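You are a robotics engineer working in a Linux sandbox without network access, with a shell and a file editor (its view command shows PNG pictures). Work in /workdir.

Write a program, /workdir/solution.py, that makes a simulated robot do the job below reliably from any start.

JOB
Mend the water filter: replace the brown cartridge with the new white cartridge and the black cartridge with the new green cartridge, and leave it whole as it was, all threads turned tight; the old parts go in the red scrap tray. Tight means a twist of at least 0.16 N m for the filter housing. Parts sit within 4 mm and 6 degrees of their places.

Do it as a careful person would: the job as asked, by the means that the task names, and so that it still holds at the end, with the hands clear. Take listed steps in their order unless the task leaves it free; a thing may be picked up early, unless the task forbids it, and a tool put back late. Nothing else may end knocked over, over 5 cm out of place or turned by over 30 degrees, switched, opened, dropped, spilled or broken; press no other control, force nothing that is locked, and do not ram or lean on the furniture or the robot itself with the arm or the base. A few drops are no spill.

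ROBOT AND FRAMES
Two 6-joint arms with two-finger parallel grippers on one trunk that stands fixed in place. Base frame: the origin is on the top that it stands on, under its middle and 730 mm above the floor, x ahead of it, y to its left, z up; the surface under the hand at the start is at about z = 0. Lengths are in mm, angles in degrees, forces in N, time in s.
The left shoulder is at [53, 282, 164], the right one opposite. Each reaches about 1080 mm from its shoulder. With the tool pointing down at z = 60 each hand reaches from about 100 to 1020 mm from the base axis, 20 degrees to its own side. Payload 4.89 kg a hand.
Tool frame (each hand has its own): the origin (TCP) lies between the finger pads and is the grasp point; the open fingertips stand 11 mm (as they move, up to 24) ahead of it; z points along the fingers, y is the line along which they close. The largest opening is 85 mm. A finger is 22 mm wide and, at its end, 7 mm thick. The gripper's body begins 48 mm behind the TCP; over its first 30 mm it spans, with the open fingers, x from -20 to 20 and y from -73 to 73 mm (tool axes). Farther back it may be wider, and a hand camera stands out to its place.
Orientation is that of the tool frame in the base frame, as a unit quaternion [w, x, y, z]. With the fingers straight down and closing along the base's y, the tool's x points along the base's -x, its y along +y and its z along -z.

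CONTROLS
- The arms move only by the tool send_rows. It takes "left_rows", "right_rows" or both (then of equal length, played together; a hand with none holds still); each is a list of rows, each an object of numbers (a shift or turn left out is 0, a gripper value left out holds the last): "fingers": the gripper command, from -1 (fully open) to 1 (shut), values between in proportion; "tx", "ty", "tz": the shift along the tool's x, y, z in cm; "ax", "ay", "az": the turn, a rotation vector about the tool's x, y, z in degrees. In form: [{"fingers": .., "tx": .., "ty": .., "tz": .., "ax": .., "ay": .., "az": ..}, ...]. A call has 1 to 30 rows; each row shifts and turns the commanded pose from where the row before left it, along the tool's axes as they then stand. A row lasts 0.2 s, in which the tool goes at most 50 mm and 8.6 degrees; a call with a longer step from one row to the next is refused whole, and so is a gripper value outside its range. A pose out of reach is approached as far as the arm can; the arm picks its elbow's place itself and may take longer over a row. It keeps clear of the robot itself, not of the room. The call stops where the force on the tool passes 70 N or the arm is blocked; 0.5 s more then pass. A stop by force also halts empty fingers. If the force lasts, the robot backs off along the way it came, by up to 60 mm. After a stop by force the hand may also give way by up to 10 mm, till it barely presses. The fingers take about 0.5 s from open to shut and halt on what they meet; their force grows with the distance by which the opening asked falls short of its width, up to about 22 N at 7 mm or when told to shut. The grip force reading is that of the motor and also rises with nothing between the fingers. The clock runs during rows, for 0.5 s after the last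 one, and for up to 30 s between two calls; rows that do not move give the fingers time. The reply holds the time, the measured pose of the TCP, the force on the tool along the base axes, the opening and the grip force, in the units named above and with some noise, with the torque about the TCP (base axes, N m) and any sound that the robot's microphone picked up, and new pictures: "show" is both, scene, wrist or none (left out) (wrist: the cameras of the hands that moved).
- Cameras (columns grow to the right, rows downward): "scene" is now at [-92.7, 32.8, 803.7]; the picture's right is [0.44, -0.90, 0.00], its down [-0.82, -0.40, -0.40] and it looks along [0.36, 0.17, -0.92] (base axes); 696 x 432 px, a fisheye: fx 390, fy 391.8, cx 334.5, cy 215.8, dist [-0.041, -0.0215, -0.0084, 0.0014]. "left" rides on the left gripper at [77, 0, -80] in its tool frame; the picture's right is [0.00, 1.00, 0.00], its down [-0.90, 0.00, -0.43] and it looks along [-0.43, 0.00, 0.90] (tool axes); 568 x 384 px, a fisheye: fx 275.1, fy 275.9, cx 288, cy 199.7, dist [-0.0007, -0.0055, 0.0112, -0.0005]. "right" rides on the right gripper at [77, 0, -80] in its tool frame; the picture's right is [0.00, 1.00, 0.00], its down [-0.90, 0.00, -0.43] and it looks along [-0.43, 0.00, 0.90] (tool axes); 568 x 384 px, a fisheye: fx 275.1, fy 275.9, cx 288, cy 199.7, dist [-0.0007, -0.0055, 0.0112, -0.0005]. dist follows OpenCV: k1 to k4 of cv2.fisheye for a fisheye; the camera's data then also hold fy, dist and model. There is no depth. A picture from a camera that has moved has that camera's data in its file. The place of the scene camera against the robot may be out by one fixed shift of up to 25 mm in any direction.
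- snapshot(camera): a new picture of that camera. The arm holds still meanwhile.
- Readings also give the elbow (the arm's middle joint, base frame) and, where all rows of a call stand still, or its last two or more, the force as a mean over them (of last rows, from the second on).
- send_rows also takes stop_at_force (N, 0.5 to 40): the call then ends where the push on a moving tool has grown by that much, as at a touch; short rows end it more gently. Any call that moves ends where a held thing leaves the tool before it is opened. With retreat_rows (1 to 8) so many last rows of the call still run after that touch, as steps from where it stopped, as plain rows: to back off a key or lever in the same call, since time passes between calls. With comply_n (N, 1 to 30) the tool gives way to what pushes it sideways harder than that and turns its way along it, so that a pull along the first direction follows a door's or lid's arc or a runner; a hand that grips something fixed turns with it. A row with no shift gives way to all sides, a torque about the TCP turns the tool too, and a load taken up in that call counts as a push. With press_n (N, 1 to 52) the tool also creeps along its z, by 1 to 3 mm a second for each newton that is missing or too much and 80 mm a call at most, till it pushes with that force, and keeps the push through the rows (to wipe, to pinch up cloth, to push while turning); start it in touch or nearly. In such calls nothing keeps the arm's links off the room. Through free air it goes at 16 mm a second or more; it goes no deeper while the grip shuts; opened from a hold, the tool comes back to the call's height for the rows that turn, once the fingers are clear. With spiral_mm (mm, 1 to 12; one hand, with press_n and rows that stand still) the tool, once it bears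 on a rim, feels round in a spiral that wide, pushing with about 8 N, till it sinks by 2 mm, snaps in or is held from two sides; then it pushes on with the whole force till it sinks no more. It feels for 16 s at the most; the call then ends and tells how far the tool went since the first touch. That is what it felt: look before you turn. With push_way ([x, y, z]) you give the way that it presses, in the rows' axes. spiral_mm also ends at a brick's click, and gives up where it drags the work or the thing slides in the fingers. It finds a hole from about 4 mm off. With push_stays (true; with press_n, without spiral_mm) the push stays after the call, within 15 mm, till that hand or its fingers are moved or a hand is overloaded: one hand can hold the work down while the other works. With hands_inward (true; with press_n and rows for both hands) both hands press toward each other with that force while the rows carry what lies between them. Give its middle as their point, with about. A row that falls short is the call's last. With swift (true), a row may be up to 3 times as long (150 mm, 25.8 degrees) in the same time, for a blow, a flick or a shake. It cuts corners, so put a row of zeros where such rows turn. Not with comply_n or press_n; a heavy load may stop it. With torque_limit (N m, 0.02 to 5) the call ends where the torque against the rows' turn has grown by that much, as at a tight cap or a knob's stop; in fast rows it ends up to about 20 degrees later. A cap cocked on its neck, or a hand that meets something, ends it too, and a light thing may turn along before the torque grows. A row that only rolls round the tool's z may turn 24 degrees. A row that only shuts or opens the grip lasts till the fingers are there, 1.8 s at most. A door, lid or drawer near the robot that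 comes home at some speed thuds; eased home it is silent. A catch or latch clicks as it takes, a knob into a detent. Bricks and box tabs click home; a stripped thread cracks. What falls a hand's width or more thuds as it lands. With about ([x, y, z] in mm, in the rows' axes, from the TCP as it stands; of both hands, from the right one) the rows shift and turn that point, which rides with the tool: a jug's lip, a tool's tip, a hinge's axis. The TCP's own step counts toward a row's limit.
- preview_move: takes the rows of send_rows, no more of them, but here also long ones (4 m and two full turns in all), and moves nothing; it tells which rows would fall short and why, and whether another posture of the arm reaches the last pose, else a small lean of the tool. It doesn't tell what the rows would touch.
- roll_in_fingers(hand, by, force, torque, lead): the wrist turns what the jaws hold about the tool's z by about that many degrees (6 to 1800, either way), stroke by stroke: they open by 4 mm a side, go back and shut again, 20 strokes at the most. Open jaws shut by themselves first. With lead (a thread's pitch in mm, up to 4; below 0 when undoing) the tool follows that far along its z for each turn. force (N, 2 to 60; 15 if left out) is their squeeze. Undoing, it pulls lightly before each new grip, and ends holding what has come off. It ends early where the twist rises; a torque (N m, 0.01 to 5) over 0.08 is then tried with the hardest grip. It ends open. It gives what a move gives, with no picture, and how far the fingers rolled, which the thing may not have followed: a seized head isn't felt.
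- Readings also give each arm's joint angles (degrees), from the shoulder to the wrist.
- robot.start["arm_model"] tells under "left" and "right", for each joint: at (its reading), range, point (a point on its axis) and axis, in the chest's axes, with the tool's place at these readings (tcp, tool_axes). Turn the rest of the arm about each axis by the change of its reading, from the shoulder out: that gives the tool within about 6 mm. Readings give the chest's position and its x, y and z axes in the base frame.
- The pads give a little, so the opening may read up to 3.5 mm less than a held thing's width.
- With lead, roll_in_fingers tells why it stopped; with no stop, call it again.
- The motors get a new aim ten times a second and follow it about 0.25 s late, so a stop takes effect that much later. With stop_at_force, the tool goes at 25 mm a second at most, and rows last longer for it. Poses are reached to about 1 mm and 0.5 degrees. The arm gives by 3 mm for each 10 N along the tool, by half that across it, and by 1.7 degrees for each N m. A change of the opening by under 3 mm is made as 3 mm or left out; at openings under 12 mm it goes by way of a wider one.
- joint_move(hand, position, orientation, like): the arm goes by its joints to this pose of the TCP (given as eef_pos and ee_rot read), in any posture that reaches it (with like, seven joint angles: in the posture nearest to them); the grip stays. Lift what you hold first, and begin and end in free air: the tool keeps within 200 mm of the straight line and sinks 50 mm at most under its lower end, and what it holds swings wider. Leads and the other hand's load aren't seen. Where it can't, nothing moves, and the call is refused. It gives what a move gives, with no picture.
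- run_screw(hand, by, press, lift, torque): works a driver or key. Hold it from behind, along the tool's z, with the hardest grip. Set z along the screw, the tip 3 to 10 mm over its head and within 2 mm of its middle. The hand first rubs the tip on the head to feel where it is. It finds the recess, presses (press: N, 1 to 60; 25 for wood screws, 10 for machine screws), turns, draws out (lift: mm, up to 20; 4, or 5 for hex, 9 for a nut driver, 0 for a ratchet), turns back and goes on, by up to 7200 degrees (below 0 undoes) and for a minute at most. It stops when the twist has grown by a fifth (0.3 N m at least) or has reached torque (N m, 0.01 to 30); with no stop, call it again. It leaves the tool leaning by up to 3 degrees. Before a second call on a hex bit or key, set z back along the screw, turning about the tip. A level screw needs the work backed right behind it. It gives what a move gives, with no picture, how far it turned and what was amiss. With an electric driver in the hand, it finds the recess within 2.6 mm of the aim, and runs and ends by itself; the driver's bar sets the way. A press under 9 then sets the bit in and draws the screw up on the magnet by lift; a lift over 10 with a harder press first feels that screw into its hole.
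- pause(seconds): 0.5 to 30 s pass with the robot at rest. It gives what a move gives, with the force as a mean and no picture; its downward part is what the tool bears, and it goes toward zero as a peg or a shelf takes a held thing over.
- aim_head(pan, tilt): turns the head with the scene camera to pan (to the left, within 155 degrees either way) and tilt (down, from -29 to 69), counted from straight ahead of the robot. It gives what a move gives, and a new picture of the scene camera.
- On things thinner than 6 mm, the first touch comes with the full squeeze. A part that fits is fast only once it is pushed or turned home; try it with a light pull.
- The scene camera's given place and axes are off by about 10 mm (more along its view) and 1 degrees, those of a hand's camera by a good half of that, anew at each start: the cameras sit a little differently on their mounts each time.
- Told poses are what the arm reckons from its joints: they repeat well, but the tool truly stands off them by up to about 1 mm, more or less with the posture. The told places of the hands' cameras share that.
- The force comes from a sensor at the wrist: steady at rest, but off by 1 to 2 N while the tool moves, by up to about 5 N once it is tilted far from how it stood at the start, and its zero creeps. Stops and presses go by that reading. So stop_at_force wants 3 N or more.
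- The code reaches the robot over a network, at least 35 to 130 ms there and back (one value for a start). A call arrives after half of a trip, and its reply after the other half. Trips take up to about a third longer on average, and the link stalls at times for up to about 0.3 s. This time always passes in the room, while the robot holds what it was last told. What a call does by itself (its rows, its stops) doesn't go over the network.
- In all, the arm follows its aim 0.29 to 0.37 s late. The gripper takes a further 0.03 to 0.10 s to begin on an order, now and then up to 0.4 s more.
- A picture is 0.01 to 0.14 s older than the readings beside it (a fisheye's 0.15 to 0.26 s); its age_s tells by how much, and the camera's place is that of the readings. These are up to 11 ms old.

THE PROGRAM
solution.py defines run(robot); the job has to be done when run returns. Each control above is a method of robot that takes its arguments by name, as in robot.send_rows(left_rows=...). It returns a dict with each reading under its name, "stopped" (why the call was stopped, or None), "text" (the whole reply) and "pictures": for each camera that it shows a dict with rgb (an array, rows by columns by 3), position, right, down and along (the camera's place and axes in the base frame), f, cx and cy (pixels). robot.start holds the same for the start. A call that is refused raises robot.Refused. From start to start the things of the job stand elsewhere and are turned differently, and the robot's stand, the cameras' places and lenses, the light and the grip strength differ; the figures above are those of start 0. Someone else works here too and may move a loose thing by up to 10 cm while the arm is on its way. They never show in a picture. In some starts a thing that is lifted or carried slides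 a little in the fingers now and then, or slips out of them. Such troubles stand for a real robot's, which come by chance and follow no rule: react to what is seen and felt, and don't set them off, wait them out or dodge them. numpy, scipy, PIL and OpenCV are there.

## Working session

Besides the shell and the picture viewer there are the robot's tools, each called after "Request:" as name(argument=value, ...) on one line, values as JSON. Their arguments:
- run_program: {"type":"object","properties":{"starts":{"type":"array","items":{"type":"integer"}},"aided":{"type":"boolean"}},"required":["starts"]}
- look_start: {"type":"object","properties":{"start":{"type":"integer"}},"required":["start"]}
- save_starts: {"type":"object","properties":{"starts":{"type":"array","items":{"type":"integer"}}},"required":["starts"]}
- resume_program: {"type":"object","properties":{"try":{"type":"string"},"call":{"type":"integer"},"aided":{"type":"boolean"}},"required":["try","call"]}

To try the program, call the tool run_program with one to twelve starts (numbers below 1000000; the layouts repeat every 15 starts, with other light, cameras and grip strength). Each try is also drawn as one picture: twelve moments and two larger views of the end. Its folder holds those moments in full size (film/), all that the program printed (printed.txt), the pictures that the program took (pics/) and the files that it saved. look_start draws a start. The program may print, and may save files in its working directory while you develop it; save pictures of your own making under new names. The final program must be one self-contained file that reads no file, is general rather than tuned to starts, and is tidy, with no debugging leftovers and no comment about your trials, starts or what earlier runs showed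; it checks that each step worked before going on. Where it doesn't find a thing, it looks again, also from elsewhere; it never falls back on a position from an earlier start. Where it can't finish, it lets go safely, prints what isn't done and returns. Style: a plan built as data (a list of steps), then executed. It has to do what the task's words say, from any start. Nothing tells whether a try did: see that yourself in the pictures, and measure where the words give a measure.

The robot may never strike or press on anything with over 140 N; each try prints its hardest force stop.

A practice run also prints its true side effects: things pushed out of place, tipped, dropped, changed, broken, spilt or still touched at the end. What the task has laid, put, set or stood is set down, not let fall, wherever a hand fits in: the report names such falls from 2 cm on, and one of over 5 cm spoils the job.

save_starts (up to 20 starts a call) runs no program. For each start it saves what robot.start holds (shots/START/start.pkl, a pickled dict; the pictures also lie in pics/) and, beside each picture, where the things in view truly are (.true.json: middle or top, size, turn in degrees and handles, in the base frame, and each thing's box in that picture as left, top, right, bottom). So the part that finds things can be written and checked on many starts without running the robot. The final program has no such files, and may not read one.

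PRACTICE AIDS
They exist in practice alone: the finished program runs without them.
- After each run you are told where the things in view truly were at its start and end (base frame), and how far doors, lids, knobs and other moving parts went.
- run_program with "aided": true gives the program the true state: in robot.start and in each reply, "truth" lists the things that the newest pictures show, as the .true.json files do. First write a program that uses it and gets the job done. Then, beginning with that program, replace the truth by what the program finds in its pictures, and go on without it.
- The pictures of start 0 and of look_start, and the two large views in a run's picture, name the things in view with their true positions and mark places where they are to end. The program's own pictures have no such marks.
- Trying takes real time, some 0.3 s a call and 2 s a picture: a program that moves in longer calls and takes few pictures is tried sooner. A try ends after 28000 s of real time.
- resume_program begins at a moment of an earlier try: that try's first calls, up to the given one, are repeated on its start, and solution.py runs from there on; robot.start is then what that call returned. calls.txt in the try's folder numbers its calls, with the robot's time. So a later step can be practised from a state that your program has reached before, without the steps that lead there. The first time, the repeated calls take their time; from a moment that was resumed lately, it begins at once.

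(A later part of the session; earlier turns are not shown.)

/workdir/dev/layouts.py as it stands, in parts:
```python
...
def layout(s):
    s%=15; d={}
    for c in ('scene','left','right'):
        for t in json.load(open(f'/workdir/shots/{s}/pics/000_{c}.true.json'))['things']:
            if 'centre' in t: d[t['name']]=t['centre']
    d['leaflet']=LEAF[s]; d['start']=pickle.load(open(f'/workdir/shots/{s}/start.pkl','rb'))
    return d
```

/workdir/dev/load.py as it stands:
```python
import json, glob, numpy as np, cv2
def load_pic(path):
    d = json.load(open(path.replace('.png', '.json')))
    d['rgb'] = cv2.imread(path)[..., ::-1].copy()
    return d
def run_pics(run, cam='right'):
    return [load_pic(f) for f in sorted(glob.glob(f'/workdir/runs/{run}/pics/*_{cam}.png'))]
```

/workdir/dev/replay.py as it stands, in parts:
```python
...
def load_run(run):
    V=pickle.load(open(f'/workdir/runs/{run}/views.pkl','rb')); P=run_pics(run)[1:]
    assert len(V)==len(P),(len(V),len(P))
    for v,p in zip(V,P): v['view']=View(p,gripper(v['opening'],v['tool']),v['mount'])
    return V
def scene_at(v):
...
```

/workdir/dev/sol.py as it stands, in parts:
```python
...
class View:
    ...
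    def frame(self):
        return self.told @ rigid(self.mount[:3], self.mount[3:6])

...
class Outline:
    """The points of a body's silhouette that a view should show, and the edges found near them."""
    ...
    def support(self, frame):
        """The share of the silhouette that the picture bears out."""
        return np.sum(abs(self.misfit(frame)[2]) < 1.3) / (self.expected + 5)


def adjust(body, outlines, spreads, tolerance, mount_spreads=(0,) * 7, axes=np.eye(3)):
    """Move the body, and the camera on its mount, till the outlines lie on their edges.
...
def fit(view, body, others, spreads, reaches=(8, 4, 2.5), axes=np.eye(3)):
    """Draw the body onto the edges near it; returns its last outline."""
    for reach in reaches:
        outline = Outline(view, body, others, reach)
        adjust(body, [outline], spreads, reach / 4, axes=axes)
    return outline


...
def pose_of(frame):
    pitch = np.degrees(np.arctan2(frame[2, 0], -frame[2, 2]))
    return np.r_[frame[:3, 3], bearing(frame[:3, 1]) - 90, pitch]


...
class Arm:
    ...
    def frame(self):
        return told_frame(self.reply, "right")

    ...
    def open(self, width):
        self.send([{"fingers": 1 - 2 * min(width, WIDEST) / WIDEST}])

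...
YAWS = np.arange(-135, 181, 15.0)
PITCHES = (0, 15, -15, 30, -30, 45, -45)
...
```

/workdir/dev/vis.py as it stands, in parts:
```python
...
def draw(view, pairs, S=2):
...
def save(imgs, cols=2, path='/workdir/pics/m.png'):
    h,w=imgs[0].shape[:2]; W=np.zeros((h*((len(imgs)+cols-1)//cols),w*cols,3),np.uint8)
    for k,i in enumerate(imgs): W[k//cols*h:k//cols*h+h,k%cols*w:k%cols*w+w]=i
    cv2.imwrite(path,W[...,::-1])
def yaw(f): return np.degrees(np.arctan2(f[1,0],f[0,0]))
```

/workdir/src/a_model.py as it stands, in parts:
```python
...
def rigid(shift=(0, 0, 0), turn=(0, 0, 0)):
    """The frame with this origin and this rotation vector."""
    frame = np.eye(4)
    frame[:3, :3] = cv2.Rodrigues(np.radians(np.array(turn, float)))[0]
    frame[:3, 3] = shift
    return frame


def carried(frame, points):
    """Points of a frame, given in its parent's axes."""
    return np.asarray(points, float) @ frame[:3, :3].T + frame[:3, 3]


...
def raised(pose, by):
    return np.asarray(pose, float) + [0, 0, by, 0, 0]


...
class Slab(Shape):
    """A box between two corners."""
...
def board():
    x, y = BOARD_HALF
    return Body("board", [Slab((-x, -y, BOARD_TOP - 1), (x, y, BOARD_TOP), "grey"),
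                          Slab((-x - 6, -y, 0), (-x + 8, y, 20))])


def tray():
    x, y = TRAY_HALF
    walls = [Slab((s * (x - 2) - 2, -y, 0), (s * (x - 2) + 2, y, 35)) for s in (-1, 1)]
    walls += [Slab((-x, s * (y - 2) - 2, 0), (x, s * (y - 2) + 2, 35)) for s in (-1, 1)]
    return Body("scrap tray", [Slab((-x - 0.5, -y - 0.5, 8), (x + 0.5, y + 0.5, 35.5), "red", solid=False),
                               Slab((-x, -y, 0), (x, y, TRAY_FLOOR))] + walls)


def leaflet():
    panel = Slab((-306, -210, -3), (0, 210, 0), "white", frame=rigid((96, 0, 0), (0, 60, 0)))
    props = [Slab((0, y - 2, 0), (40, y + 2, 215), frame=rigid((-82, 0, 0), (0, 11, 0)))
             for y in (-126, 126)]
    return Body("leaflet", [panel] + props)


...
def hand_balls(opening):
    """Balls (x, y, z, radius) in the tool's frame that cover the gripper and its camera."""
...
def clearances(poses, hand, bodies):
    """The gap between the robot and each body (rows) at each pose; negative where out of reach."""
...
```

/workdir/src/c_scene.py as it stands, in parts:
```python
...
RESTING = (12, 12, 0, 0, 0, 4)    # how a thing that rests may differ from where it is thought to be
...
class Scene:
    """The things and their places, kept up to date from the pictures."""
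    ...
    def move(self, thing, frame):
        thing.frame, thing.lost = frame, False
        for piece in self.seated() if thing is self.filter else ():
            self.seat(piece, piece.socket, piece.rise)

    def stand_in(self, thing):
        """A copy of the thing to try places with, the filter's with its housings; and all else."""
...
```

```bash
cd /workdir && cat dev/debug.py dev/build.sh dev/ed.py dev/layouts.py dev/t_plan.py dev/t_plan3.py dev/replay.py dev/vis.py dev/t_held.py
```

```text
# ---- debugging (not part of the final program)
import time as _time, traceback as _tb
np.set_printoptions(suppress=True, precision=1, linewidth=220)
_LOG = open("log.txt", "w", buffering=1)
_S = {"calls": 0, "depth": 0}
def _log(*a): print("  " * _S["depth"] + " ".join(str(x) for x in a), file=_LOG)
def _short(a):
    if isinstance(a, Body): return a.name
    if isinstance(a, np.ndarray): return str(a) if a.size < 8 else "[..]"
    if isinstance(a, (float, np.floating)): return "%.1f" % a
    if isinstance(a, tuple) and not isinstance(a, Goal): return "(" + ", ".join(map(_short, a)) + ")"
    return str(a) if isinstance(a, (str, int, bool, np.bool_, type(None))) else type(a).__name__
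def _wrap(cls, name, after=False):
    f = getattr(cls, name)
    def g(self, *a, **k):
        if not after: _log(name.upper(), *map(_short, a))
        _S["depth"] += 1; t = _time.process_time()
        try: r = f(self, *a, **k)
        except Exception as e:
            _S["depth"] -= 1; _log("!!", name, type(e).__name__, e); raise
        _S["depth"] -= 1
        if after: _log(name, *map(_short, a), "->", _short(r), "cpu %.1f" % (_time.process_time() - t))
        return r
    setattr(cls, name, g)
for _n in ("travel", "find", "approach", "grip", "release", "lift", "set_down", "back_off", "bring"): _wrap(Worker, _n)
for _n in ("best_grasp",): _wrap(Worker, _n, True)
for _n in ("reach_knob", "pulls_free", "run_down", "pull_up", "let_go_safely"): _wrap(Job, _n)
for _n in ("search", "calibrate"): _wrap(Scene, _n, True)
_send = Arm.send
def _dsend(self, rows, **o):
    _send(self, rows, **o); r = self.reply; _S["reply"] = r
    ex = [x for x in r["text"].split("\n") if not x.startswith(("left_", "right_", "chest", "head pan", "clock")) and "joints allow" not in x and x != r["stopped"]]
    _S["calls"] += 1
    if not (ex or r["stopped"] or o or len(rows) > 2 or "fingers" in rows[0] or abs(self.twist) > 0.1 or norm(self.force) > 3): return
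    if o.get("show") and not ex: return _log("> t%.1f" % r["clock"], "picture", pose_of(self.frame))
    _log("> t%.1f" % r["clock"], len(rows), o or "", pose_of(self.frame), "F", self.force, "T %.3f" % self.twist, "w", self.opening, (r["stopped"] or "").split(";")[0].replace("(right hand)", "").replace("the force on the tool changed by as much as was asked", "touch")[:150], ex or "")
Arm.send = _dsend
def _err(thing):
    names = {"filter": "water filter base", "scrap tray": "red scrap tray", "leaflet": "filter leaflet"}
    n = "filter housing" if thing.name.startswith("housing") else names.get(thing.name, thing.name)
    T = [t for t in _S.get("reply", {}).get("truth") or [] if t["name"] == n and "centre" in t]
    if not T: return ""
    m = thing.at(0, 21, 63) if thing.name == "filter" else thing.middle
    t = min(T, key=lambda t: norm(m - t["centre"]))
    return "err %s tilt %s" % ((m - t["centre"])[:3 if isinstance(thing, Piece) else 2], t["tilt"]) + (" yaw %s" % t["yaw"] if thing.name == "filter" else "")
_fit = fit
def fit(view, body, *a, **k):
    o = _fit(view, body, *a, **k); _S["fit"] = "n%d s%.2f" % (o.expected, o.support(body.frame)); return o
def _seen(name):
    f = getattr(Scene, name)
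    def g(self, view, thing, *a, **k):
        was = thing.middle; _S["fit"] = ""
        if name == "track_held":
            o = Outline(view, *self.stand_in(thing), 2.5); s0 = " (still n%d s%.2f)" % (o.expected, o.support(thing.frame))
        r = f(self, view, thing, *a, **k)
        if name == "track_held": _S["fit"] += s0
        if name != "track" or r is False or (r and (not k or norm(thing.middle - was) > 6)):
            _log(name, thing.name, r, _S["fit"], thing.middle, "d", thing.middle - was, _err(thing), "lean %.1f rise %.1f" % (thing.lean, thing.rise) if isinstance(thing, Piece) else "yaw %.1f" % bearing(thing.frame[:3, 0]))
        return r
    setattr(Scene, name, g)
for _n in ("track", "confirm", "track_held"): _seen(_n)
def _step(title, f):
    def g(job, *a):
        _log("=====", title, "t", job.arm.reply["clock"], "cpu %.0f" % _time.process_time()); _S["job"] = job
        r = f(job, *a)
        if f.__name__ == "survey": _log("mount", job.scene.mount.round(2).tolist(), job.sockets, [(t.name, t.middle) for t in job.scene.known()])
        return r
    return g
PLAN = [(t, _step(t, f), *a) for t, f, *a in PLAN]
import pickle as _pk
_V = []
_view = Worker.view
def _dview(self):
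    try: return _view(self)
    finally:
        r = self.arm.reply
        _V.append(dict(t=r["clock"], told=r["pictures"]["right"]["position"], tool=self.arm.frame, opening=self.arm.opening, mount=self.scene.mount, truth=r.get("truth"), held=self.held and self.held.name,
                       things={t.name: (t.frame.copy(), getattr(t, "socket", None), getattr(t, "rise", 0)) for t in self.scene.known()}))
Worker.view = _dview
_run = run
def run(robot):
    try: _run(robot)
    except Exception: _log(_tb.format_exc()); raise
    finally: _pk.dump(_V, open("views.pkl", "wb"))
    _log("END cpu %.0f" % _time.process_time())
#!/bin/sh
# usage: dev/build.sh [debug files...]
cd /workdir && cat src/*.py > dev/sol.py && cat dev/sol.py "$@" > solution.py && python3 -m py_compile solution.py && wc -l solution.py
def sub(path, *pairs):
    s=open('/workdir/'+path).read()
    for a,b in pairs:
        assert s.count(a)==1, (path, a, s.count(a))
        s=s.replace(a,b)
    open('/workdir/'+path,'w').write(s)
def cut(path, a, b, new):
    s=open('/workdir/'+path).read()
    assert s.count(a)==1, (path, a, s.count(a))
    i=s.index(a); j=s.index(b,i+1) if b else len(s)
    open('/workdir/'+path,'w').write(s[:i]+new+s[j:])
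import json, pickle, numpy as np
LEAF={0:(192,130,88),1:(197,-82,90),2:(175,-24,93),3:(184,-44,90),4:(181,-2,85),5:(178,17,86),6:(175,-78,87),7:(198,-106,89),8:(195,-30,91),9:(174,107,92),10:(183,8,85),11:(186,-31,87),12:(189,-50,95),13:(176,11,88),14:(181,-41,95)}
def layout(s):
    s%=15; d={}
    for c in ('scene','left','right'):
        for t in json.load(open(f'/workdir/shots/{s}/pics/000_{c}.true.json'))['things']:
            if 'centre' in t: d[t['name']]=t['centre']
    d['leaflet']=LEAF[s]; d['start']=pickle.load(open(f'/workdir/shots/{s}/start.pkl','rb'))
    return d
from vis import *
from layouts import layout
np.set_printoptions(suppress=True, precision=0, linewidth=220)
M=np.array([1,-1,1,-1,1.])
def gaps(L,poses,left=False):
    poses=np.atleast_2d(np.array(poses,float))
    if left:
        L2=leaflet(); L2.frame=rigid(L.frame[:3,3]*[1,-1,1],(0,0,-yaw(L.frame))); return clearances(poses*M,hand_balls(58),[L2])[0]
    return clearances(poses,hand_balls(58),[L])[0]
def best(L,x,y,pitches,left=False,z=91):
    poses=np.array([(x,y,z,-a if left else a,p) for a in YAWS for p in pitches])
    g=np.min([gaps(L,raised(poses,r),left) for r in (0,40,110)],0); k=g.argmax()
    return '%.0f%s'%(g[k],poses[k,3:].astype(int))
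def park(sw): return np.r_[carried(rigid(SHOULDER*[1,1,0],sw*UP),(377,WRIST_SIDE,630)),0,0]
for s in range(15):
    d=layout(s); L=leaflet(); L.frame=rigid((*d['leaflet'][:2],0),(0,0,d['leaflet'][2]-90)); ym=d['black cartridge'][1]
    st=d['start']; l0=np.r_[st['left_eef_pos'],0,0]; r0=np.r_[st['right_eef_pos'],0,0]
    print(s,'left:',*[best(L,*d[k+' cartridge'][:2],PITCHES,True) for k in ('white','green')],
      'sock',gaps(L,[(475,ym-90,z,90,0) for z in (127,180,310)]),'tray',best(L,475,ym+335,PITCHES,z=95),best(L,475,ym+335,(0,),True),
      'look',gaps(L,LOOKOUTS),'parkR',gaps(L,[r0,park(3),park(8),park(12)]),'parkL',np.array([gaps(L,l0,True)[0]]+[gaps(L,between(l0,park(w)*M,20,5),True).min() for w in (3,8,12)]))
print(park(8),park(12))
from vis import *
from layouts import layout
np.set_printoptions(suppress=True, precision=0, linewidth=220)
def best(L,x,y,pitches,z=91):
    poses=np.array([(x,y,z,a,p) for a in YAWS for p in pitches])
    g=np.min([clearances(raised(poses,r),hand_balls(58),[L])[0] for r in (0,40,110)],0); k=g.argmax()
    return '%.0f%s'%(g[k],poses[k,3:].astype(int))
for s in (2,3,6,7,11,14):
    d=layout(s); L=leaflet(); F=rigid((*d['leaflet'][:2],0),(0,0,d['leaflet'][2]-90)); ym=d['black cartridge'][1]
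    B=board(); B.frame=rigid((475,ym+20,0))
    out=[]
    for sh,tn in ((0,0),(20,3),(38,0),(38,6)):
        L.frame=rigid((0,sh,0))@F@rigid(turn=(0,0,tn)); out.append(' '.join(best(L,*d[k+' cartridge'][:2],PITCHES) for k in ('white','green')))
    print(s,' | '.join(out))
    L.frame=F
    for h in (25,50,80,120):
        tip=carried(F,(96-h/np.tan(np.radians(60))-2,-210-16,h))
        poses=np.array([(*tip,a,p) for a in YAWS for p in (0,15,-15,30,-30,45,-45,60,-60)]); fr=tool_frame(poses); poses[:,:3]-=15*fr[:,:3,2]
        g=clearances(poses,hand_balls(0),[L,B]); ga=np.array([(L.distance(b[:,:3])-b[:,3]).min() for b in arm_balls(poses)[1]])
        sc=np.minimum(g.min(0)*3,ga); o=np.argsort(-sc)[:3]
        print('    h',h,tip,*['%s hand %.0f arm %.0f;'%(poses[k,3:],g[:,k].min(),ga[k]) for k in o])
from vis import *
import pickle
def load_run(run):
    V=pickle.load(open(f'/workdir/runs/{run}/views.pkl','rb')); P=run_pics(run)[1:]
    assert len(V)==len(P),(len(V),len(P))
    for v,p in zip(V,P): v['view']=View(p,gripper(v['opening'],v['tool']),v['mount'])
    return V
def scene_at(v):
    sc=Scene(); sc.mount=v['mount']; sc.spreads=RESTING
    for c in ('brown','white','black','green'): sc.cartridges[c]=cartridge(c)
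    for t in [sc.board,sc.leaflet,sc.tray,sc.filter]+sc.pieces:
        if t.name in v['things']:
            t.frame,s,r=v['things'][t.name]; t.frame=t.frame.copy(); t.lost=False
            if isinstance(t,Piece): t.socket,t.rise=s,r
    return sc
import sys, time, json; sys.path.insert(0,'/workdir/dev')
from sol import *
from load import *
np.set_printoptions(suppress=True, precision=2, linewidth=200)
NOMINAL=rigid((77,0,-80)); a=np.radians(25.44); NOMINAL[:3,:3]=np.array([[0,1,0],[-np.cos(a),0,-np.sin(a)],[-np.sin(a),0,np.cos(a)]]).T
def mkview(p, mount, opening=85):
    v=View(p,None,mount); v.hand=gripper(opening, v.told@inv(NOMINAL)); return v
def pix(view, X):
    x,y,z=np.moveaxis(carried(inv(view.frame),X),-1,0); o=np.hypot(x,y)+1e-9; t=np.arctan2(o,z); s=t*np.polyval([*view.lens['dist'][::-1],1],t*t)/o
    return np.stack([view.lens['cx']+view.lens['f']*s*x, view.lens['cy']+view.lens['fy']*s*y],-1)
def draw(view, pairs, S=2):
    img=cv2.resize(view.lens['rgb'],None,fx=S,fy=S,interpolation=cv2.INTER_CUBIC)
    for body, others in pairs:
        o=Outline(view,body,others,2.5)
        for part in body.tinted():
            f=body.frame@part.frame; P,O,sh=part.outline(carried(inv(f),[view.eye]),6)
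            for u in pix(view,carried(f,P[sh])): cv2.circle(img,tuple(((u+.5)*S-.5).round().astype(int).clip(-999,9999).tolist()),0,(255,0,255),-1)
        if len(o.points):
            e=o.misfit(body.frame)[2]
            for u,ee in zip(pix(view,carried(view.frame,o.edges)),e): cv2.circle(img,tuple(((u+.5)*S-.5).round().astype(int).tolist()),1,(0,255,0) if abs(ee)<1.3 else (255,0,0),-1)
    return img
def save(imgs, cols=2, path='/workdir/pics/m.png'):
    h,w=imgs[0].shape[:2]; W=np.zeros((h*((len(imgs)+cols-1)//cols),w*cols,3),np.uint8)
    for k,i in enumerate(imgs): W[k//cols*h:k//cols*h+h,k%cols*w:k%cols*w+w]=i
    cv2.imwrite(path,W[...,::-1])
def yaw(f): return np.degrees(np.arctan2(f[1,0],f[0,0]))
from replay import *
ims=[]
for run,ts in (('014_start2',(178.5,188.1)),('014_start7',(178.7,184.7))):
    V=load_run(run); ref=None
    for v in V:
        if v['t'] in ts:
            sc=scene_at(v); c=sc.cartridges['white']
            if ref is None: ref=inv(v['tool'])@c.frame
            c.frame=v['tool']@ref
            ims.append(draw(v['view'],[sc.stand_in(c)],3)[350:1100,550:1200])
save(ims,4)
```

View /workdir/runs/015_start6/pics/000_scene.png

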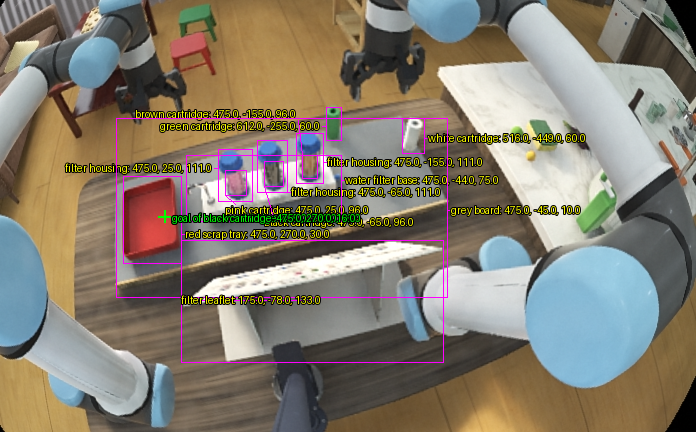

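```bash
cd /workdir && python3 -c "
import pickle,json
s=pickle.load(open('shots/6/start.pkl','rb'))
print(s.keys())
for side in ('right','left'):
    m=s['arm_model'][side]
    print(side, m if len(str(m))<3000 else str(m)[:3000])
"; ls runs; python3 - <<'E'
import json
for t in json.load(open('/workdir/shots/6/pics/000_scene.true.json'))['things']: print(t)
E
```

```text
dict_keys(['stopped', 'text', 'clock', 'left_eef_pos', 'left_ee_rot', 'left_force', 'left_wrist_torque', 'left_gripper_width', 'left_grasp_force', 'left_joint angles', 'left_elbow', 'right_eef_pos', 'right_ee_rot', 'right_force', 'right_wrist_torque', 'right_gripper_width', 'right_grasp_force', 'right_joint angles', 'right_elbow', 'chest position', 'chest axes', 'head pan, tilt', 'pictures', 'arm_model'])
right {'at': [2.48, -21.24, 0.0, 105.14, 83.89, 89.99, 2.5], 'range': [[-170.0, 170.0], [-95.0, 112.0], [0.0, 0.0], [2.0, 164.0], [-66.0, 273.0], [-170.0, 170.0], [-175.0, 175.0]], 'point': [[60.0, -420.0, 0.0], [54.0, -282.1, 0.0], [54.0, -282.1, 0.0], [-94.1, -419.7, 396.2], [295.3, -402.8, 437.8], [289.8, -275.9, 437.8], [389.7, -271.6, 337.8]], 'axis': [[0.0, 0.0, 1.0], [-0.0432, 0.9991, 0.0], [0.0, 0.0, 0.0], [-0.0432, 0.9991, 0.0], [0.0432, -0.9991, 0.0], [-0.9991, -0.0432, 0.0002], [-0.0003, 0.0001, -1.0]], 'slides': [False, False, False, False, False, False, False], 'tcp': [389.7, -271.6, 195.8], 'tool_axes': [[-1.0, 0.0003, 0.0003], [0.0003, 1.0, 0.0001], [-0.0003, 0.0001, -1.0]]}
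left {'at': [15.19, 6.08, 0.0, 90.93, 97.04, 89.99, 15.19], 'range': [[-170.0, 170.0], [-95.0, 112.0], [0.0, 0.0], [2.0, 164.0], [-66.0, 273.0], [-170.0, 170.0], [-175.0, 175.0]], 'point': [[60.0, 420.0, 0.0], [23.8, 286.8, 0.0], [23.8, 286.8, 0.0], [101.6, 401.4, 422.6], [477.1, 299.5, 374.8], [443.8, 176.9, 374.8], [540.4, 150.7, 274.8]], 'axis': [[0.0, 0.0, -1.0], [0.262, 0.9651, 0.0], [0.0, 0.0, 0.0], [0.262, 0.9651, 0.0], [-0.262, -0.9651, 0.0], [0.9651, -0.262, 0.0004], [-0.0003, 0.0004, 1.0]], 'slides': [False, False, False, False, False, False, False], 'tcp': [540.4, 150.6, 132.8], 'tool_axes': [[-1.0, 0.0001, -0.0003], [0.0001, 1.0, -0.0004], [0.0003, -0.0004, -1.0]]}
002_start0
003_start0
004_start0
005_start0
006_start0
007_start0
008_start0
008_start10
008_start11
008_start12
008_start13
008_start14
008_start4
008_start5
008_start6
008_start8
008_start9
009_start0
010_start0
011_start0
011_start1
012_start1
013_start1
014_start2
014_start3
014_start7
015_start6
{'name': 'white cartridge', 'centre': [516.0, -449.0, 60.0], 'size': [38.0, 36.0, 95.0], 'yaw': -37.0, 'tilt': 0, 'foot_top_z': [12.0, 107.0], 'box': [402, 118, 424, 153]}
{'name': 'green cartridge', 'centre': [612.0, -255.0, 60.0], 'size': [38.0, 36.0, 95.0], 'yaw': -143.0, 'tilt': 0, 'foot_top_z': [12.0, 107.0], 'box': [326, 107, 341, 140]}
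{'name': 'pink cartridge', 'centre': [475.0, 25.0, 96.0], 'size': [38.0, 36.0, 95.0], 'yaw': 90.0, 'tilt': 0, 'foot_top_z': [48.0, 143.0], 'box': [226, 170, 246, 195]}
{'name': 'filter housing', 'centre': [475.0, -155.0, 111.0], 'size': [58.0, 58.0, 126.0], 'yaw': 90.0, 'tilt': 0, 'foot_top_z': [48.0, 174.0], 'box': [296, 133, 323, 183]}
{'name': 'filter housing', 'centre': [475.0, -65.0, 111.0], 'size': [58.0, 58.0, 126.0], 'yaw': 90.0, 'tilt': 0, 'foot_top_z': [48.0, 174.0], 'box': [257, 140, 287, 192]}
{'name': 'filter housing', 'centre': [475.0, 25.0, 111.0], 'size': [58.0, 58.0, 126.0], 'yaw': 90.0, 'tilt': 0, 'foot_top_z': [48.0, 174.0], 'box': [218, 149, 252, 201]}
{'name': 'brown cartridge', 'centre': [475.0, -155.0, 96.0], 'size': [38.0, 36.0, 95.0], 'yaw': 90.0, 'tilt': 0, 'foot_top_z': [48.0, 143.0], 'box': [302, 155, 317, 178]}
{'name': 'black cartridge', 'centre': [475.0, -65.0, 96.0], 'size': [38.0, 36.0, 95.0], 'yaw': 90.0, 'tilt': 0, 'foot_top_z': [48.0, 143.0], 'box': [264, 161, 283, 186]}
{'name': 'purifier scrap', 'top': [475.0, 270.0, 16.0], 'size': [144.0, 194.0], 'yaw': 90.0}
{'name': 'red scrap tray', 'centre': [475.0, 270.0, 30.0], 'size': [150.0, 200.0, 35.0], 'yaw': 90.0, 'tilt': 0, 'foot_top_z': [12.0, 47.0], 'box': [123, 176, 181, 263]}
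{'name': 'water filter base', 'centre': [475.0, -44.0, 75.0], 'size': [367.0, 96.0, 126.0], 'yaw': 90.0, 'tilt': 0, 'foot_top_z': [12.0, 138.0], 'box': [186, 155, 341, 221]}
{'name': 'grey board', 'centre': [475.0, -45.0, 10.0], 'size': [860.0, 320.0, 20.0], 'yaw': 90.0, 'tilt': 0, 'foot_top_z': [0.0, 20.0], 'box': [116, 118, 447, 297]}
{'name': 'filter leaflet', 'centre': [175.0, -78.0, 133.0], 'size': [420.0, 193.0, 265.0], 'yaw': 87.0, 'tilt': 0, 'foot_top_z': [0.0, 265.0], 'box': [181, 240, 443, 362]}
```

```bash
cd /workdir/dev && python3 - <<'E'
from layouts import layout
for s in range(15):
    d=layout(s); print(s,d['leaflet'],'ym',d['black cartridge'][1],'W',d['white cartridge'][:2],'G',d['green cartridge'][:2],'R',d['start']['right_eef_pos'],'L',d['start']['left_eef_pos'])
E
```

```text
0 (192, 130, 88) ym 35.0 W [592.0, -331.0] G [461.0, -173.0] R [579.1, -206.5, 331.7] L [629.6, 257.9, 322.9]
1 (197, -82, 90) ym 35.0 W [510.0, -181.0] G [445.0, -237.0] R [541.5, -148.4, 344.7] L [485.0, 282.9, 394.6]
2 (175, -24, 93) ym 35.0 W [609.0, -250.0] G [460.0, -279.0] R [524.1, -199.0, 303.5] L [622.4, 269.1, 301.3]
3 (184, -44, 90) ym -65.0 W [616.0, -319.0] G [380.0, -140.0] R [486.3, -280.2, 369.6] L [455.3, 133.8, 389.2]
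4 (181, -2, 85) ym -65.0 W [424.0, -292.0] G [607.0, -252.0] R [539.8, -320.3, 385.6] L [531.1, 180.9, 327.0]
5 (178, 17, 86) ym 35.0 W [593.0, -82.0] G [485.0, -206.0] R [529.5, -185.6, 365.8] L [541.6, 272.0, 393.8]
6 (175, -78, 87) ym -65.0 W [516.0, -449.0] G [612.0, -255.0] R [389.6, -271.5, 359.5] L [540.5, 150.6, 296.7]
7 (198, -106, 89) ym -65.0 W [532.0, -321.0] G [432.0, -267.0] R [467.9, -309.6, 316.6] L [533.0, 174.3, 330.6]
8 (195, -30, 91) ym -65.0 W [579.0, -297.0] G [571.0, -33.0] R [502.2, -250.0, 371.1] L [525.5, 195.5, 385.9]
9 (174, 107, 92) ym -15.0 W [534.0, -398.0] G [573.0, -114.0] R [653.4, -282.1, 272.2] L [529.1, 186.6, 397.4]
10 (183, 8, 85) ym 35.0 W [435.0, -245.0] G [438.0, -183.0] R [530.4, -184.3, 368.5] L [597.4, 362.4, 381.3]
11 (186, -31, 87) ym 35.0 W [608.0, -323.0] G [462.0, -192.0] R [535.3, -167.1, 378.8] L [515.3, 221.9, 367.8]
12 (189, -50, 95) ym 35.0 W [514.0, -208.0] G [379.0, 93.0] R [528.0, -189.6, 363.4] L [485.5, 280.9, 344.0]
13 (176, 11, 88) ym 35.0 W [501.0, -241.0] G [591.0, -228.0] R [537.4, -163.1, 378.0] L [552.3, 346.7, 293.4]
14 (181, -41, 95) ym -65.0 W [386.0, -202.0] G [606.0, -414.0] R [583.6, -261.6, 382.2] L [516.3, 220.5, 376.8]
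```

```bash
cd /workdir/dev && cat > t_push.py <<'E'
from vis import *
from layouts import layout
np.set_printoptions(suppress=True, precision=0, linewidth=220)
def best(L,x,y,z=91):
    poses=np.array([(x,y,z,a,p) for a in YAWS for p in PITCHES])
    g=np.min([clearances(raised(poses,r),hand_balls(58),[L])[0] for r in (0,40,110)],0); k=g.argmax()
    return '%.0f'%(g[k])
for s in (2,3,6,7,11,14):
    d=layout(s); L=leaflet(); F=rigid((*d['leaflet'][:2],0),(0,0,d['leaflet'][2]-90)); ym=d['black cartridge'][1]
    sc=Scene(); sc.board.frame=rigid((475,ym+20,0)); sc.move(sc.filter,rigid((475,ym,12))); sc.tray.frame=rigid((475,ym+335,12))
    out=[]
    for sh in (0,20,40,60,80,100,120):
        L.frame=rigid((0,sh,0))@F; out.append('/'.join(best(L,*d[k+' cartridge'][:2]) for k in ('white','green')))
    print(s,' | '.join(out))
    for side,sh in ((-1,0),(1,60),(1,110)):
      L.frame=rigid((0,sh,0))@F
      for h in (80,110,140):
        tip=carried(L.frame,(96-h/np.tan(np.radians(60)),side*(210+40),h))
        poses=np.array([(*tip,a,p) for a in (-30,-15,0,15,30) for p in (15,30,45,60)])
        g=np.min([clearances(raised(poses,r),hand_balls(0),[L,sc.board,sc.tray,sc.filter]+sc.housings) for r in (0,40,110)],0)
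        o=np.argsort(-g.min(0))[:3]
        k0=[k for k,p in enumerate(poses) if p[3]==0 and p[4]==45][0]
        print('    side',side,sh,'h',h,tip,'0/45: %.0f'%g[:,k0].min(),*['%s %.0f;'%(poses[k,3:],g[:,k].min()) for k in o])
E
python3 t_push.py
```

```text
2 19/57 | 32/67 | 47/80 | 63/94 | 80/108 | 99/123 | 118/140
    side -1 0 h 80 [ 238. -271.   80.] 0/45: 16 [-30.  30.] 23; [-15.  45.] 22; [-15.  30.] 19;
    side -1 0 h 110 [ 221. -272.  110.] 0/45: 16 [-30.  30.] 23; [-15.  45.] 22; [-30.  45.] 20;
    side -1 0 h 140 [ 203. -273.  140.] 0/45: 16 [-30.  30.] 23; [-15.  45.] 22; [-15.  60.] 20;
    side 1 60 h 80 [212. 288.  80.] 0/45: 14 [30. 30.] 22; [15. 45.] 20; [15. 30.] 18;
    side 1 60 h 110 [194. 287. 110.] 0/45: 14 [30. 30.] 22; [15. 45.] 20; [15. 30.] 18;
    side 1 60 h 140 [177. 286. 140.] 0/45: 14 [30. 30.] 22; [15. 45.] 20; [15. 30.] 18;
    side 1 110 h 80 [212. 338.  80.] 0/45: 14 [15. 30.] 18; [ 0. 45.] 14; [ 0. 30.] 13;
    side 1 110 h 110 [194. 337. 110.] 0/45: 14 [15. 30.] 18; [ 0. 45.] 14; [ 0. 60.] 14;
    side 1 110 h 140 [177. 336. 140.] 0/45: 14 [15. 30.] 18; [ 0. 60.] 14; [ 0. 45.] 14;
3 -2/86 | 11/89 | 29/91 | 47/100 | 63/109 | 81/112 | 101/113
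    side -1 0 h 80 [ 234. -294.   80.] 0/45: 15 [-15.  30.] 18; [ 0. 45.] 15; [ 0. 30.] 14;
    side -1 0 h 110 [ 216. -294.  110.] 0/45: 15 [-15.  30.] 18; [ 0. 45.] 15; [-15.  45.] 15;
    side -1 0 h 140 [ 199. -294.  140.] 0/45: 15 [-15.  45.] 21; [-15.  30.] 18; [ 0. 60.] 16;
    side 1 60 h 80 [234. 266.  80.] 0/45: 15 [30. 30.] 23; [15. 45.] 21; [15. 30.] 18;
    side 1 60 h 110 [216. 266. 110.] 0/45: 15 [30. 30.] 23; [15. 45.] 21; [15. 30.] 18;
    side 1 60 h 140 [199. 266. 140.] 0/45: 15 [30. 30.] 23; [15. 45.] 21; [15. 30.] 18;
    side 1 110 h 80 [234. 316.  80.] 0/45: 15 [30. 30.] 23; [15. 30.] 18; [ 0. 45.] 15;
    side 1 110 h 110 [216. 316. 110.] 0/45: 15 [15. 30.] 18; [ 0. 45.] 15; [ 0. 30.] 14;
    side 1 110 h 140 [199. 316. 140.] 0/45: 15 [15. 30.] 18; [ 0. 60.] 16; [ 0. 45.] 15;
6 -32/-11 | -19/-11 | 1/-3 | 21/13 | 41/30 | 61/48 | 81/67
    side -1 0 h 80 [ 212. -330.   80.] 0/45: -14 [15. 30.] 9; [ 0. 30.] 5; [30. 30.] 5;
    side -1 0 h 110 [ 194. -329.  110.] 0/45: -3 [15. 45.] 9; [15. 30.] 9; [30. 30.] 5;
    side -1 0 h 140 [ 177. -328.  140.] 0/45: 6 [15. 45.] 9; [15. 30.] 9; [15. 15.] 7;
    side 1 60 h 80 [238. 229.  80.] 0/45: 16 [30. 30.] 23; [15. 45.] 22; [30. 45.] 19;
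    side 1 60 h 110 [221. 230. 110.] 0/45: 16 [30. 30.] 23; [15. 45.] 22; [30. 45.] 22;
    side 1 60 h 140 [203. 231. 140.] 0/45: 16 [30. 30.] 23; [15. 45.] 22; [30. 45.] 22;
    side 1 110 h 80 [238. 279.  80.] 0/45: 16 [30. 30.] 23; [15. 30.] 19; [ 0. 45.] 16;
    side 1 110 h 110 [221. 280. 110.] 0/45: 16 [30. 30.] 23; [15. 45.] 22; [15. 30.] 19;
    side 1 110 h 140 [203. 281. 140.] 0/45: 16 [30. 30.] 23; [15. 45.] 22; [15. 30.] 19;
7 26/66 | 26/66 | 26/66 | 28/70 | 36/75 | 47/83 | 61/95
    side -1 0 h 80 [ 243. -357.   80.] 0/45: 1 [15. 45.] 10; [15. 30.] 9; [30. 30.] 6;
    side -1 0 h 110 [ 226. -357.  110.] 0/45: -1 [15. 45.] 10; [15. 60.] 9; [15. 30.] 8;
    side -1 0 h 140 [ 209. -356.  140.] 0/45: -2 [15. 45.] 10; [15. 60.] 9; [15. 30.] 7;
    side 1 60 h 80 [252. 203.  80.] 0/45: 16 [30. 30.] 24; [30. 45.] 22; [15. 45.] 21;
    side 1 60 h 110 [235. 203. 110.] 0/45: 16 [30. 30.] 24; [15. 60.] 22; [30. 45.] 22;
    side 1 60 h 140 [218. 204. 140.] 0/45: 16 [30. 30.] 24; [15. 60.] 22; [30. 45.] 22;
    side 1 110 h 80 [252. 253.  80.] 0/45: 16 [30. 30.] 24; [30. 45.] 22; [15. 45.] 21;
    side 1 110 h 110 [235. 253. 110.] 0/45: 16 [30. 30.] 24; [15. 45.] 21; [15. 30.] 19;
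    side 1 110 h 140 [218. 254. 140.] 0/45: 16 [30. 30.] 24; [15. 60.] 22; [15. 45.] 21;
11 4/63 | 22/72 | 40/82 | 57/96 | 76/111 | 95/123 | 114/140
    side -1 0 h 80 [ 223. -283.   80.] 0/45: 14 [-15.  30.] 18; [ 0. 45.] 14; [-15.  45.] 14;
    side -1 0 h 110 [ 205. -282.  110.] 0/45: 14 [-15.  45.] 20; [-15.  30.] 18; [ 0. 60.] 14;
    side -1 0 h 140 [ 188. -281.  140.] 0/45: 14 [-15.  45.] 20; [-15.  30.] 18; [ 0. 60.] 14;
    side 1 60 h 80 [249. 276.  80.] 0/45: 16 [30. 30.] 23; [15. 30.] 19; [ 0. 45.] 16;
    side 1 60 h 110 [232. 277. 110.] 0/45: 16 [30. 30.] 23; [15. 45.] 22; [15. 30.] 19;
    side 1 60 h 140 [214. 278. 140.] 0/45: 16 [30. 30.] 23; [15. 45.] 22; [15. 30.] 19;
    side 1 110 h 80 [249. 326.  80.] 0/45: 16 [15. 30.] 19; [ 0. 45.] 16; [ 0. 30.] 15;
    side 1 110 h 110 [232. 327. 110.] 0/45: 16 [15. 30.] 19; [ 0. 45.] 16; [ 0. 30.] 15;
    side 1 110 h 140 [214. 328. 140.] 0/45: 16 [15. 30.] 19; [ 0. 45.] 16; [ 0. 30.] 15;
14 84/3 | 85/19 | 88/35 | 99/52 | 106/68 | 114/85 | 126/103
    side -1 0 h 80 [ 252. -286.   80.] 0/45: 17 [-30.  30.] 23; [-15.  30.] 20; [-15.  45.] 19;
    side -1 0 h 110 [ 235. -287.  110.] 0/45: 17 [-30.  30.] 23; [-15.  45.] 23; [-15.  30.] 20;
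    side -1 0 h 140 [ 218. -289.  140.] 0/45: 17 [-30.  30.] 23; [-15.  45.] 23; [-15.  30.] 20;
    side 1 60 h 80 [209. 272.  80.] 0/45: 13 [30. 45.] 23; [30. 30.] 22; [15. 45.] 19;
    side 1 60 h 110 [192. 271. 110.] 0/45: 13 [30. 45.] 23; [30. 30.] 22; [15. 60.] 20;
    side 1 60 h 140 [174. 269. 140.] 0/45: 13 [30. 30.] 22; [15. 60.] 20; [15. 45.] 19;
    side 1 110 h 80 [209. 322.  80.] 0/45: 13 [30. 30.] 22; [15. 30.] 17; [ 0. 60.] 14;
    side 1 110 h 110 [192. 321. 110.] 0/45: 13 [15. 30.] 17; [ 0. 60.] 14; [ 0. 45.] 13;
    side 1 110 h 140 [174. 319. 140.] 0/45: 13 [15. 30.] 17; [ 0. 60.] 14; [ 0. 45.] 13;
```

```bash
cd /workdir/dev && cat t_vis.py load.py && cat > t_leaf.py <<'E'
from replay import *
from layouts import layout
ims=[]
for run in ('013_start1','014_start2','014_start3','014_start7'):
    V=load_run(run); T=layout(int(run.split('start')[1]))['leaflet']
    k=[i for i,v in enumerate(V) if 'board' in v['things']][0]
    sc=scene_at(V[k]); L=sc.leaflet; F=L.frame.copy()
    def e(f): return np.r_[f[:2,3]-T[:2],yaw(f)+90-T[2]]
    print(run,'single',e(F))
    for i,v in enumerate(V[:k]):
        v['view'].mount=sc.mount
        b,o=sc.stand_in(L); out=fit(v['view'],b,o,RESTING,(12,6,3,2.5)); print('   ',pose_of(v['tool']).round(),out.expected,'%.2f'%out.support(b.frame),e(b.frame))
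        if run=='014_start3': ims.append(draw(v['view'],[(b,o)],1))
    b,o=sc.stand_in(L)
    for r in (10,5,2.5):
        adjust(b,[Outline(v['view'],b,o,r) for v in V[:k]],RESTING,r/4)
    print('  joint',e(b.frame))
save(ims,3)
E
python3 t_leaf.py
```

```text
from vis import *
from layouts import layout
for s in map(int,sys.argv[1:]):
    P=run_pics(f'008_start{s}'); d=layout(s); sc=Scene(); V=[mkview(p,sc.mount) for p in P]
    for c in ('white','green'): sc.cartridges[c]=cartridge(c)
    out=[]
    for th in (sc.filter,sc.leaflet):
        t=time.time(); ok=sc.search(V[1],th); out.append(f'{th.name} {ok} {time.time()-t:.1f}s')
    t=time.time(); ok=sc.calibrate([V[i] for i in (1,3,4,6,7)])
    ym=d['black cartridge'][1]
    print(s,out,'calib',ok,sc.mount,f'{time.time()-t:.1f}s','filter',sc.filter.middle-[475,ym,12],round(yaw(sc.filter.frame),2))
    tr={sc.tray:(475,ym+335),sc.leaflet:d['leaflet'][:2],sc.board:(475,ym+20),**{sc.cartridges[c]:d[c+' cartridge'][:2] for c in ('white','green')}}
    for th in tr:
        t=time.time(); ok=sc.search(V[1],th)
        sup=[]
        if ok:
            for v in V:
                b,o=sc.stand_in(th); n=Outline(v,b,o,1).expected
                if n>=ENOUGH: sup.append('%d:%.2f(%.1f)'%(n,fit(v,b,o,RESTING).support(b.frame),norm(b.middle[:2]-tr[th])))
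                else: sup.append('-')
        print('   ',th.name,ok,f'{time.time()-t:.1f}s',th.middle[:2]-tr[th] if ok else '', round(yaw(th.frame),1) if ok else '', ' '.join(sup))
    sup=[]
    for v in V:
        b,o=sc.stand_in(sc.filter); ol=fit(v,b,o,RESTING); sup.append('%d:%.2f(%.1f)'%(ol.expected,ol.support(b.frame),norm(b.middle[:2]-[475,ym])))
    print('    filter',' '.join(sup))
    print('    colours',*sc.colours_inside([V[i] for i in (0,1,3,4,6,7)]).round())
    save([draw(V[i],[sc.stand_in(t) for t in [sc.board,sc.tray,sc.leaflet,sc.filter,*sc.cartridges.values()] if t.frame is not None],2)[::1] for i in (1,3)],1)
import json, glob, numpy as np, cv2
def load_pic(path):
    d = json.load(open(path.replace('.png', '.json')))
    d['rgb'] = cv2.imread(path)[..., ::-1].copy()
    return d
def run_pics(run, cam='right'):
    return [load_pic(f) for f in sorted(glob.glob(f'/workdir/runs/{run}/pics/*_{cam}.png'))]
013_start1 single [ 0.53 -3.86 -0.53]
    [430. -60. 430.  -0.   5.] 78 0.72 [ 0.48 -3.99 -0.54]
    [478. 104. 240. -90.   0.] 41 0.80 [-1.34 -1.06 -0.47]
    [409.  35. 240.  -0.  -0.] 52 0.86 [ 0.41  2.36 -0.43]
    [478. -35. 240.  90.  -0.] 41 0.89 [-2.31  4.43 -0.69]
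    [ 549.   28.  240. -185.   -0.] 11 0.69 [ 8.11 -0.67 -0.12]
  joint [ 0.26  2.06 -0.44]
014_start2 single [-1.17 -1.65 -0.62]
    [430. -60. 430.  -0.   5.] 71 0.74 [-1.22 -1.79 -0.61]
    [476.  98. 240. -90.   0.] 37 0.88 [-2.32  2.51 -0.55]
    [406.  28. 240.   0.  -0.] 53 0.90 [-1.87  6.02 -0.61]
    [476. -41. 240.  90.  -0.] 41 0.89 [-2.95 -1.52 -0.84]
    [ 546.   23.  240. -185.   -0.] 28 0.85 [-1.86  4.2  -1.  ]
  joint [-1.89  3.09 -0.65]
014_start3 single [-0.46 -6.66  0.88]
    [430. -60. 430.  -0.   5.] 71 0.74 [-0.46 -1.19  0.89]
    [470.  -2. 240. -90.   0.] 38 0.88 [-1.78 -1.94  0.83]
    [400. -72. 240.  -0.  -0.] 57 0.90 [ 0.18 -8.52  0.9 ]
    [ 470. -142.  239.   90.    0.] 38 0.88 [-1.91 -5.69  0.72]
    [ 540.  -78.  240. -185.    0.] 18 0.78 [-2.24 -6.69  0.75]
  joint [-0.59 -6.15  1.04]
014_start7 single [1.03 5.09 0.34]
    [430. -60. 430.  -0.   5.] 78 0.70 [1.05 5.05 0.35]
    [479.   8. 240. -90.   0.] 38 0.88 [-0.02  3.1   0.48]
    [409. -62. 240.  -0.   0.] 59 0.91 [0.32 6.65 0.33]
    [ 479. -132.  240.   90.   -0.] 38 0.88 [-1.64 -1.17  0.14]
    [ 548.  -68.  240. -185.   -0.] 3 0.38 [0.92 4.76 0.65]
  joint [0.3  3.54 0.33]
```

View /workdir/pics/m.png

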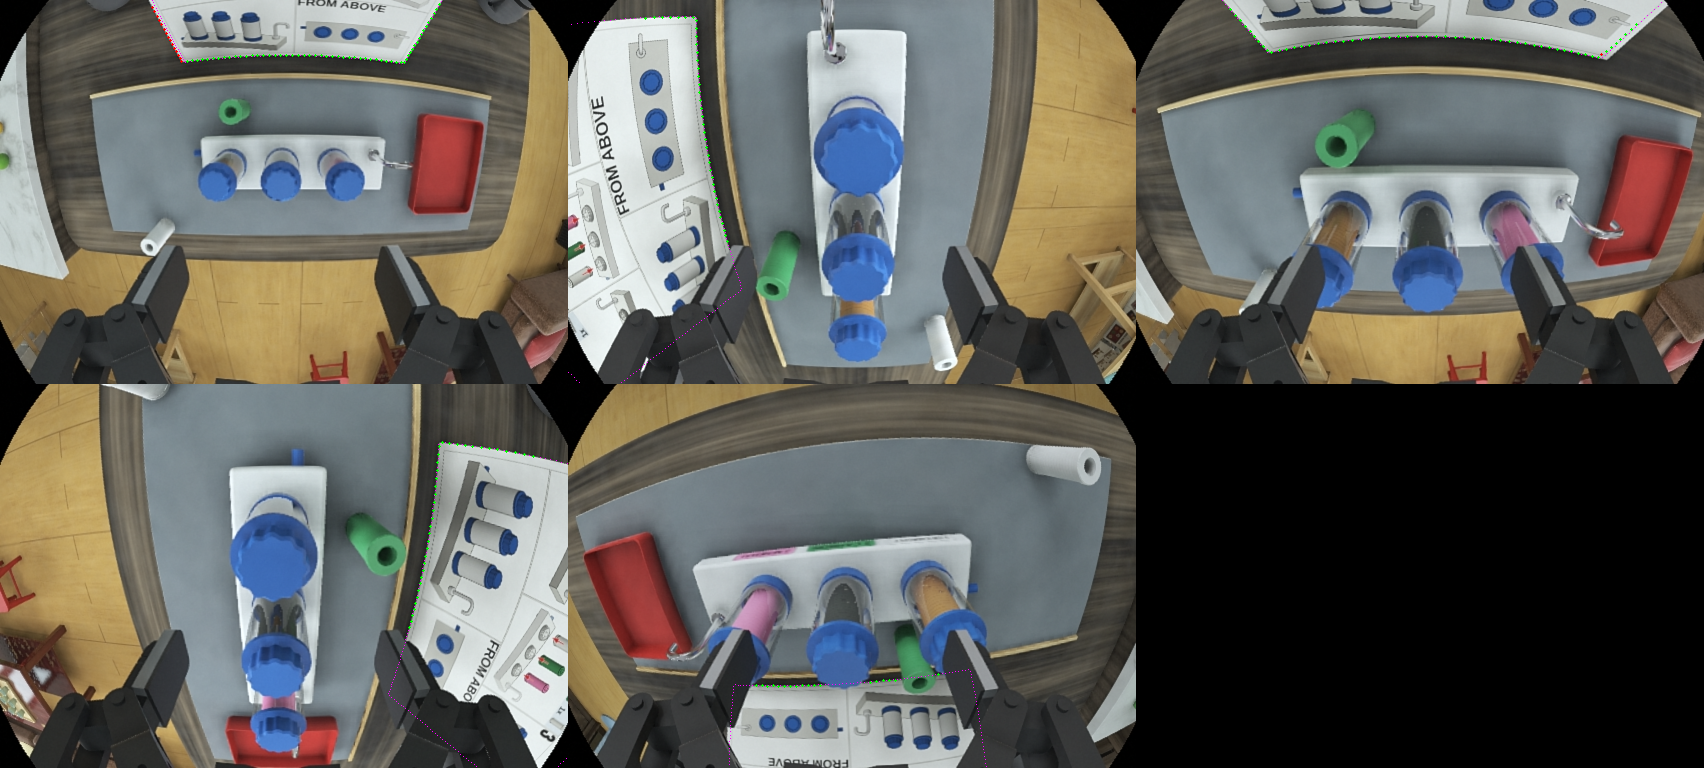

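```bash
cd /workdir/dev && cat > t_leaf.py <<'E'
from replay import *
from layouts import layout
for run in ('013_start1','014_start2','014_start3','014_start7'):
    V=load_run(run); T=layout(int(run.split('start')[1]))['leaflet']
    k=[i for i,v in enumerate(V) if 'board' in v['things']][0]
    sc=scene_at(V[k]); L=sc.leaflet; F=L.frame.copy()
    def e(f): return np.r_[f[:2,3]-T[:2],yaw(f)+90-T[2]]
    for v in V[:k]: v['view'].mount=sc.mount
    for W in (204,205,206,207,208,210):
        L.parts[0]=Slab((-306, -W, -3), (0, W, 0), "white", frame=rigid((96, 0, 0), (0, 60, 0)))
        b,o=sc.stand_in(L)
        for r in (10,5,2.5):
            O=[Outline(v['view'],b,o,r) for v in V[:k]]; adjust(b,O,RESTING,r/4)
        print(run,W,e(b.frame),np.array([x.support(b.frame) for x in O]))
E
python3 t_leaf.py; python3 - <<'E'
import cv2,glob
f=sorted(glob.glob('/workdir/runs/014_start3/pics/*_right.png'))
a=cv2.imread(f[4])[40:200,400:568]; b=cv2.imread(f[2])[0:160,0:168]
import numpy as np
cv2.imwrite('/workdir/pics/m.png',cv2.resize(np.hstack([a,b]),None,fx=4,fy=4,interpolation=cv2.INTER_CUBIC))
E
```

```text
013_start1 204 [ 0.27  8.27 -0.47] [0.7  0.53 0.83 0.4  0.59]
013_start1 205 [ 0.3   7.1  -0.45] [0.7  0.51 0.83 0.38 0.53]
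013_start1 206 [ 0.33  5.88 -0.44] [0.89 0.51 0.83 0.38 0.59]
013_start1 207 [ 0.28  5.14 -0.44] [0.89 0.52 0.88 0.42 0.65]
013_start1 208 [ 0.15  4.59 -0.47] [0.9  0.51 0.88 0.43 0.62]
013_start1 210 [ 0.26  2.06 -0.44] [0.71 0.5  0.84 0.4  0.5 ]
014_start2 204 [-1.93  3.75 -0.57] [0.71 0.59 0.76 0.84 0.7 ]
014_start2 205 [-1.6 -3.  -0.6] [0.69 0.86 0.69 0.67 0.79]
014_start2 206 [-1.98  6.48 -0.61] [0.75 0.89 0.69 0.86 0.84]
014_start2 207 [-2.03  6.59 -0.65] [0.92 0.89 0.78 0.88 0.85]
014_start2 208 [-2.1   7.28 -0.64] [0.93 0.6  0.86 0.85 0.83]
014_start2 210 [-1.89  3.09 -0.65] [0.71 0.88 0.69 0.73 0.82]
014_start3 204 [ -0.5  -12.28   1.05] [0.73 0.7  0.77 0.68 0.78]
014_start3 205 [ -0.4  -10.84   1.  ] [0.73 0.7  0.62 0.66 0.78]
014_start3 206 [-0.32 -9.52  0.94] [0.92 0.86 0.62 0.7  0.78]
014_start3 207 [-0.44 -9.24  0.97] [0.92 0.86 0.73 0.74 0.77]
014_start3 208 [-0.66 -9.03  1.02] [0.93 0.71 0.92 0.72 0.78]
014_start3 210 [-0.59 -6.15  1.04] [0.72 0.71 0.67 0.65 0.79]
014_start7 204 [ 0.33 11.43  0.28] [0.71 0.61 0.8  0.41 0.38]
014_start7 205 [0.35 8.79 0.3 ] [0.75 0.89 0.62 0.44 0.38]
014_start7 206 [0.39 7.52 0.34] [0.78 0.89 0.7  0.53 0.38]
014_start7 207 [0.39 7.88 0.33] [0.8  0.73 0.91 0.53 0.38]
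014_start7 208 [0.29 7.81 0.33] [0.78 0.57 0.91 0.49 0.38]
014_start7 210 [0.3  3.54 0.33] [0.7  0.88 0.62 0.3  0.38]
```

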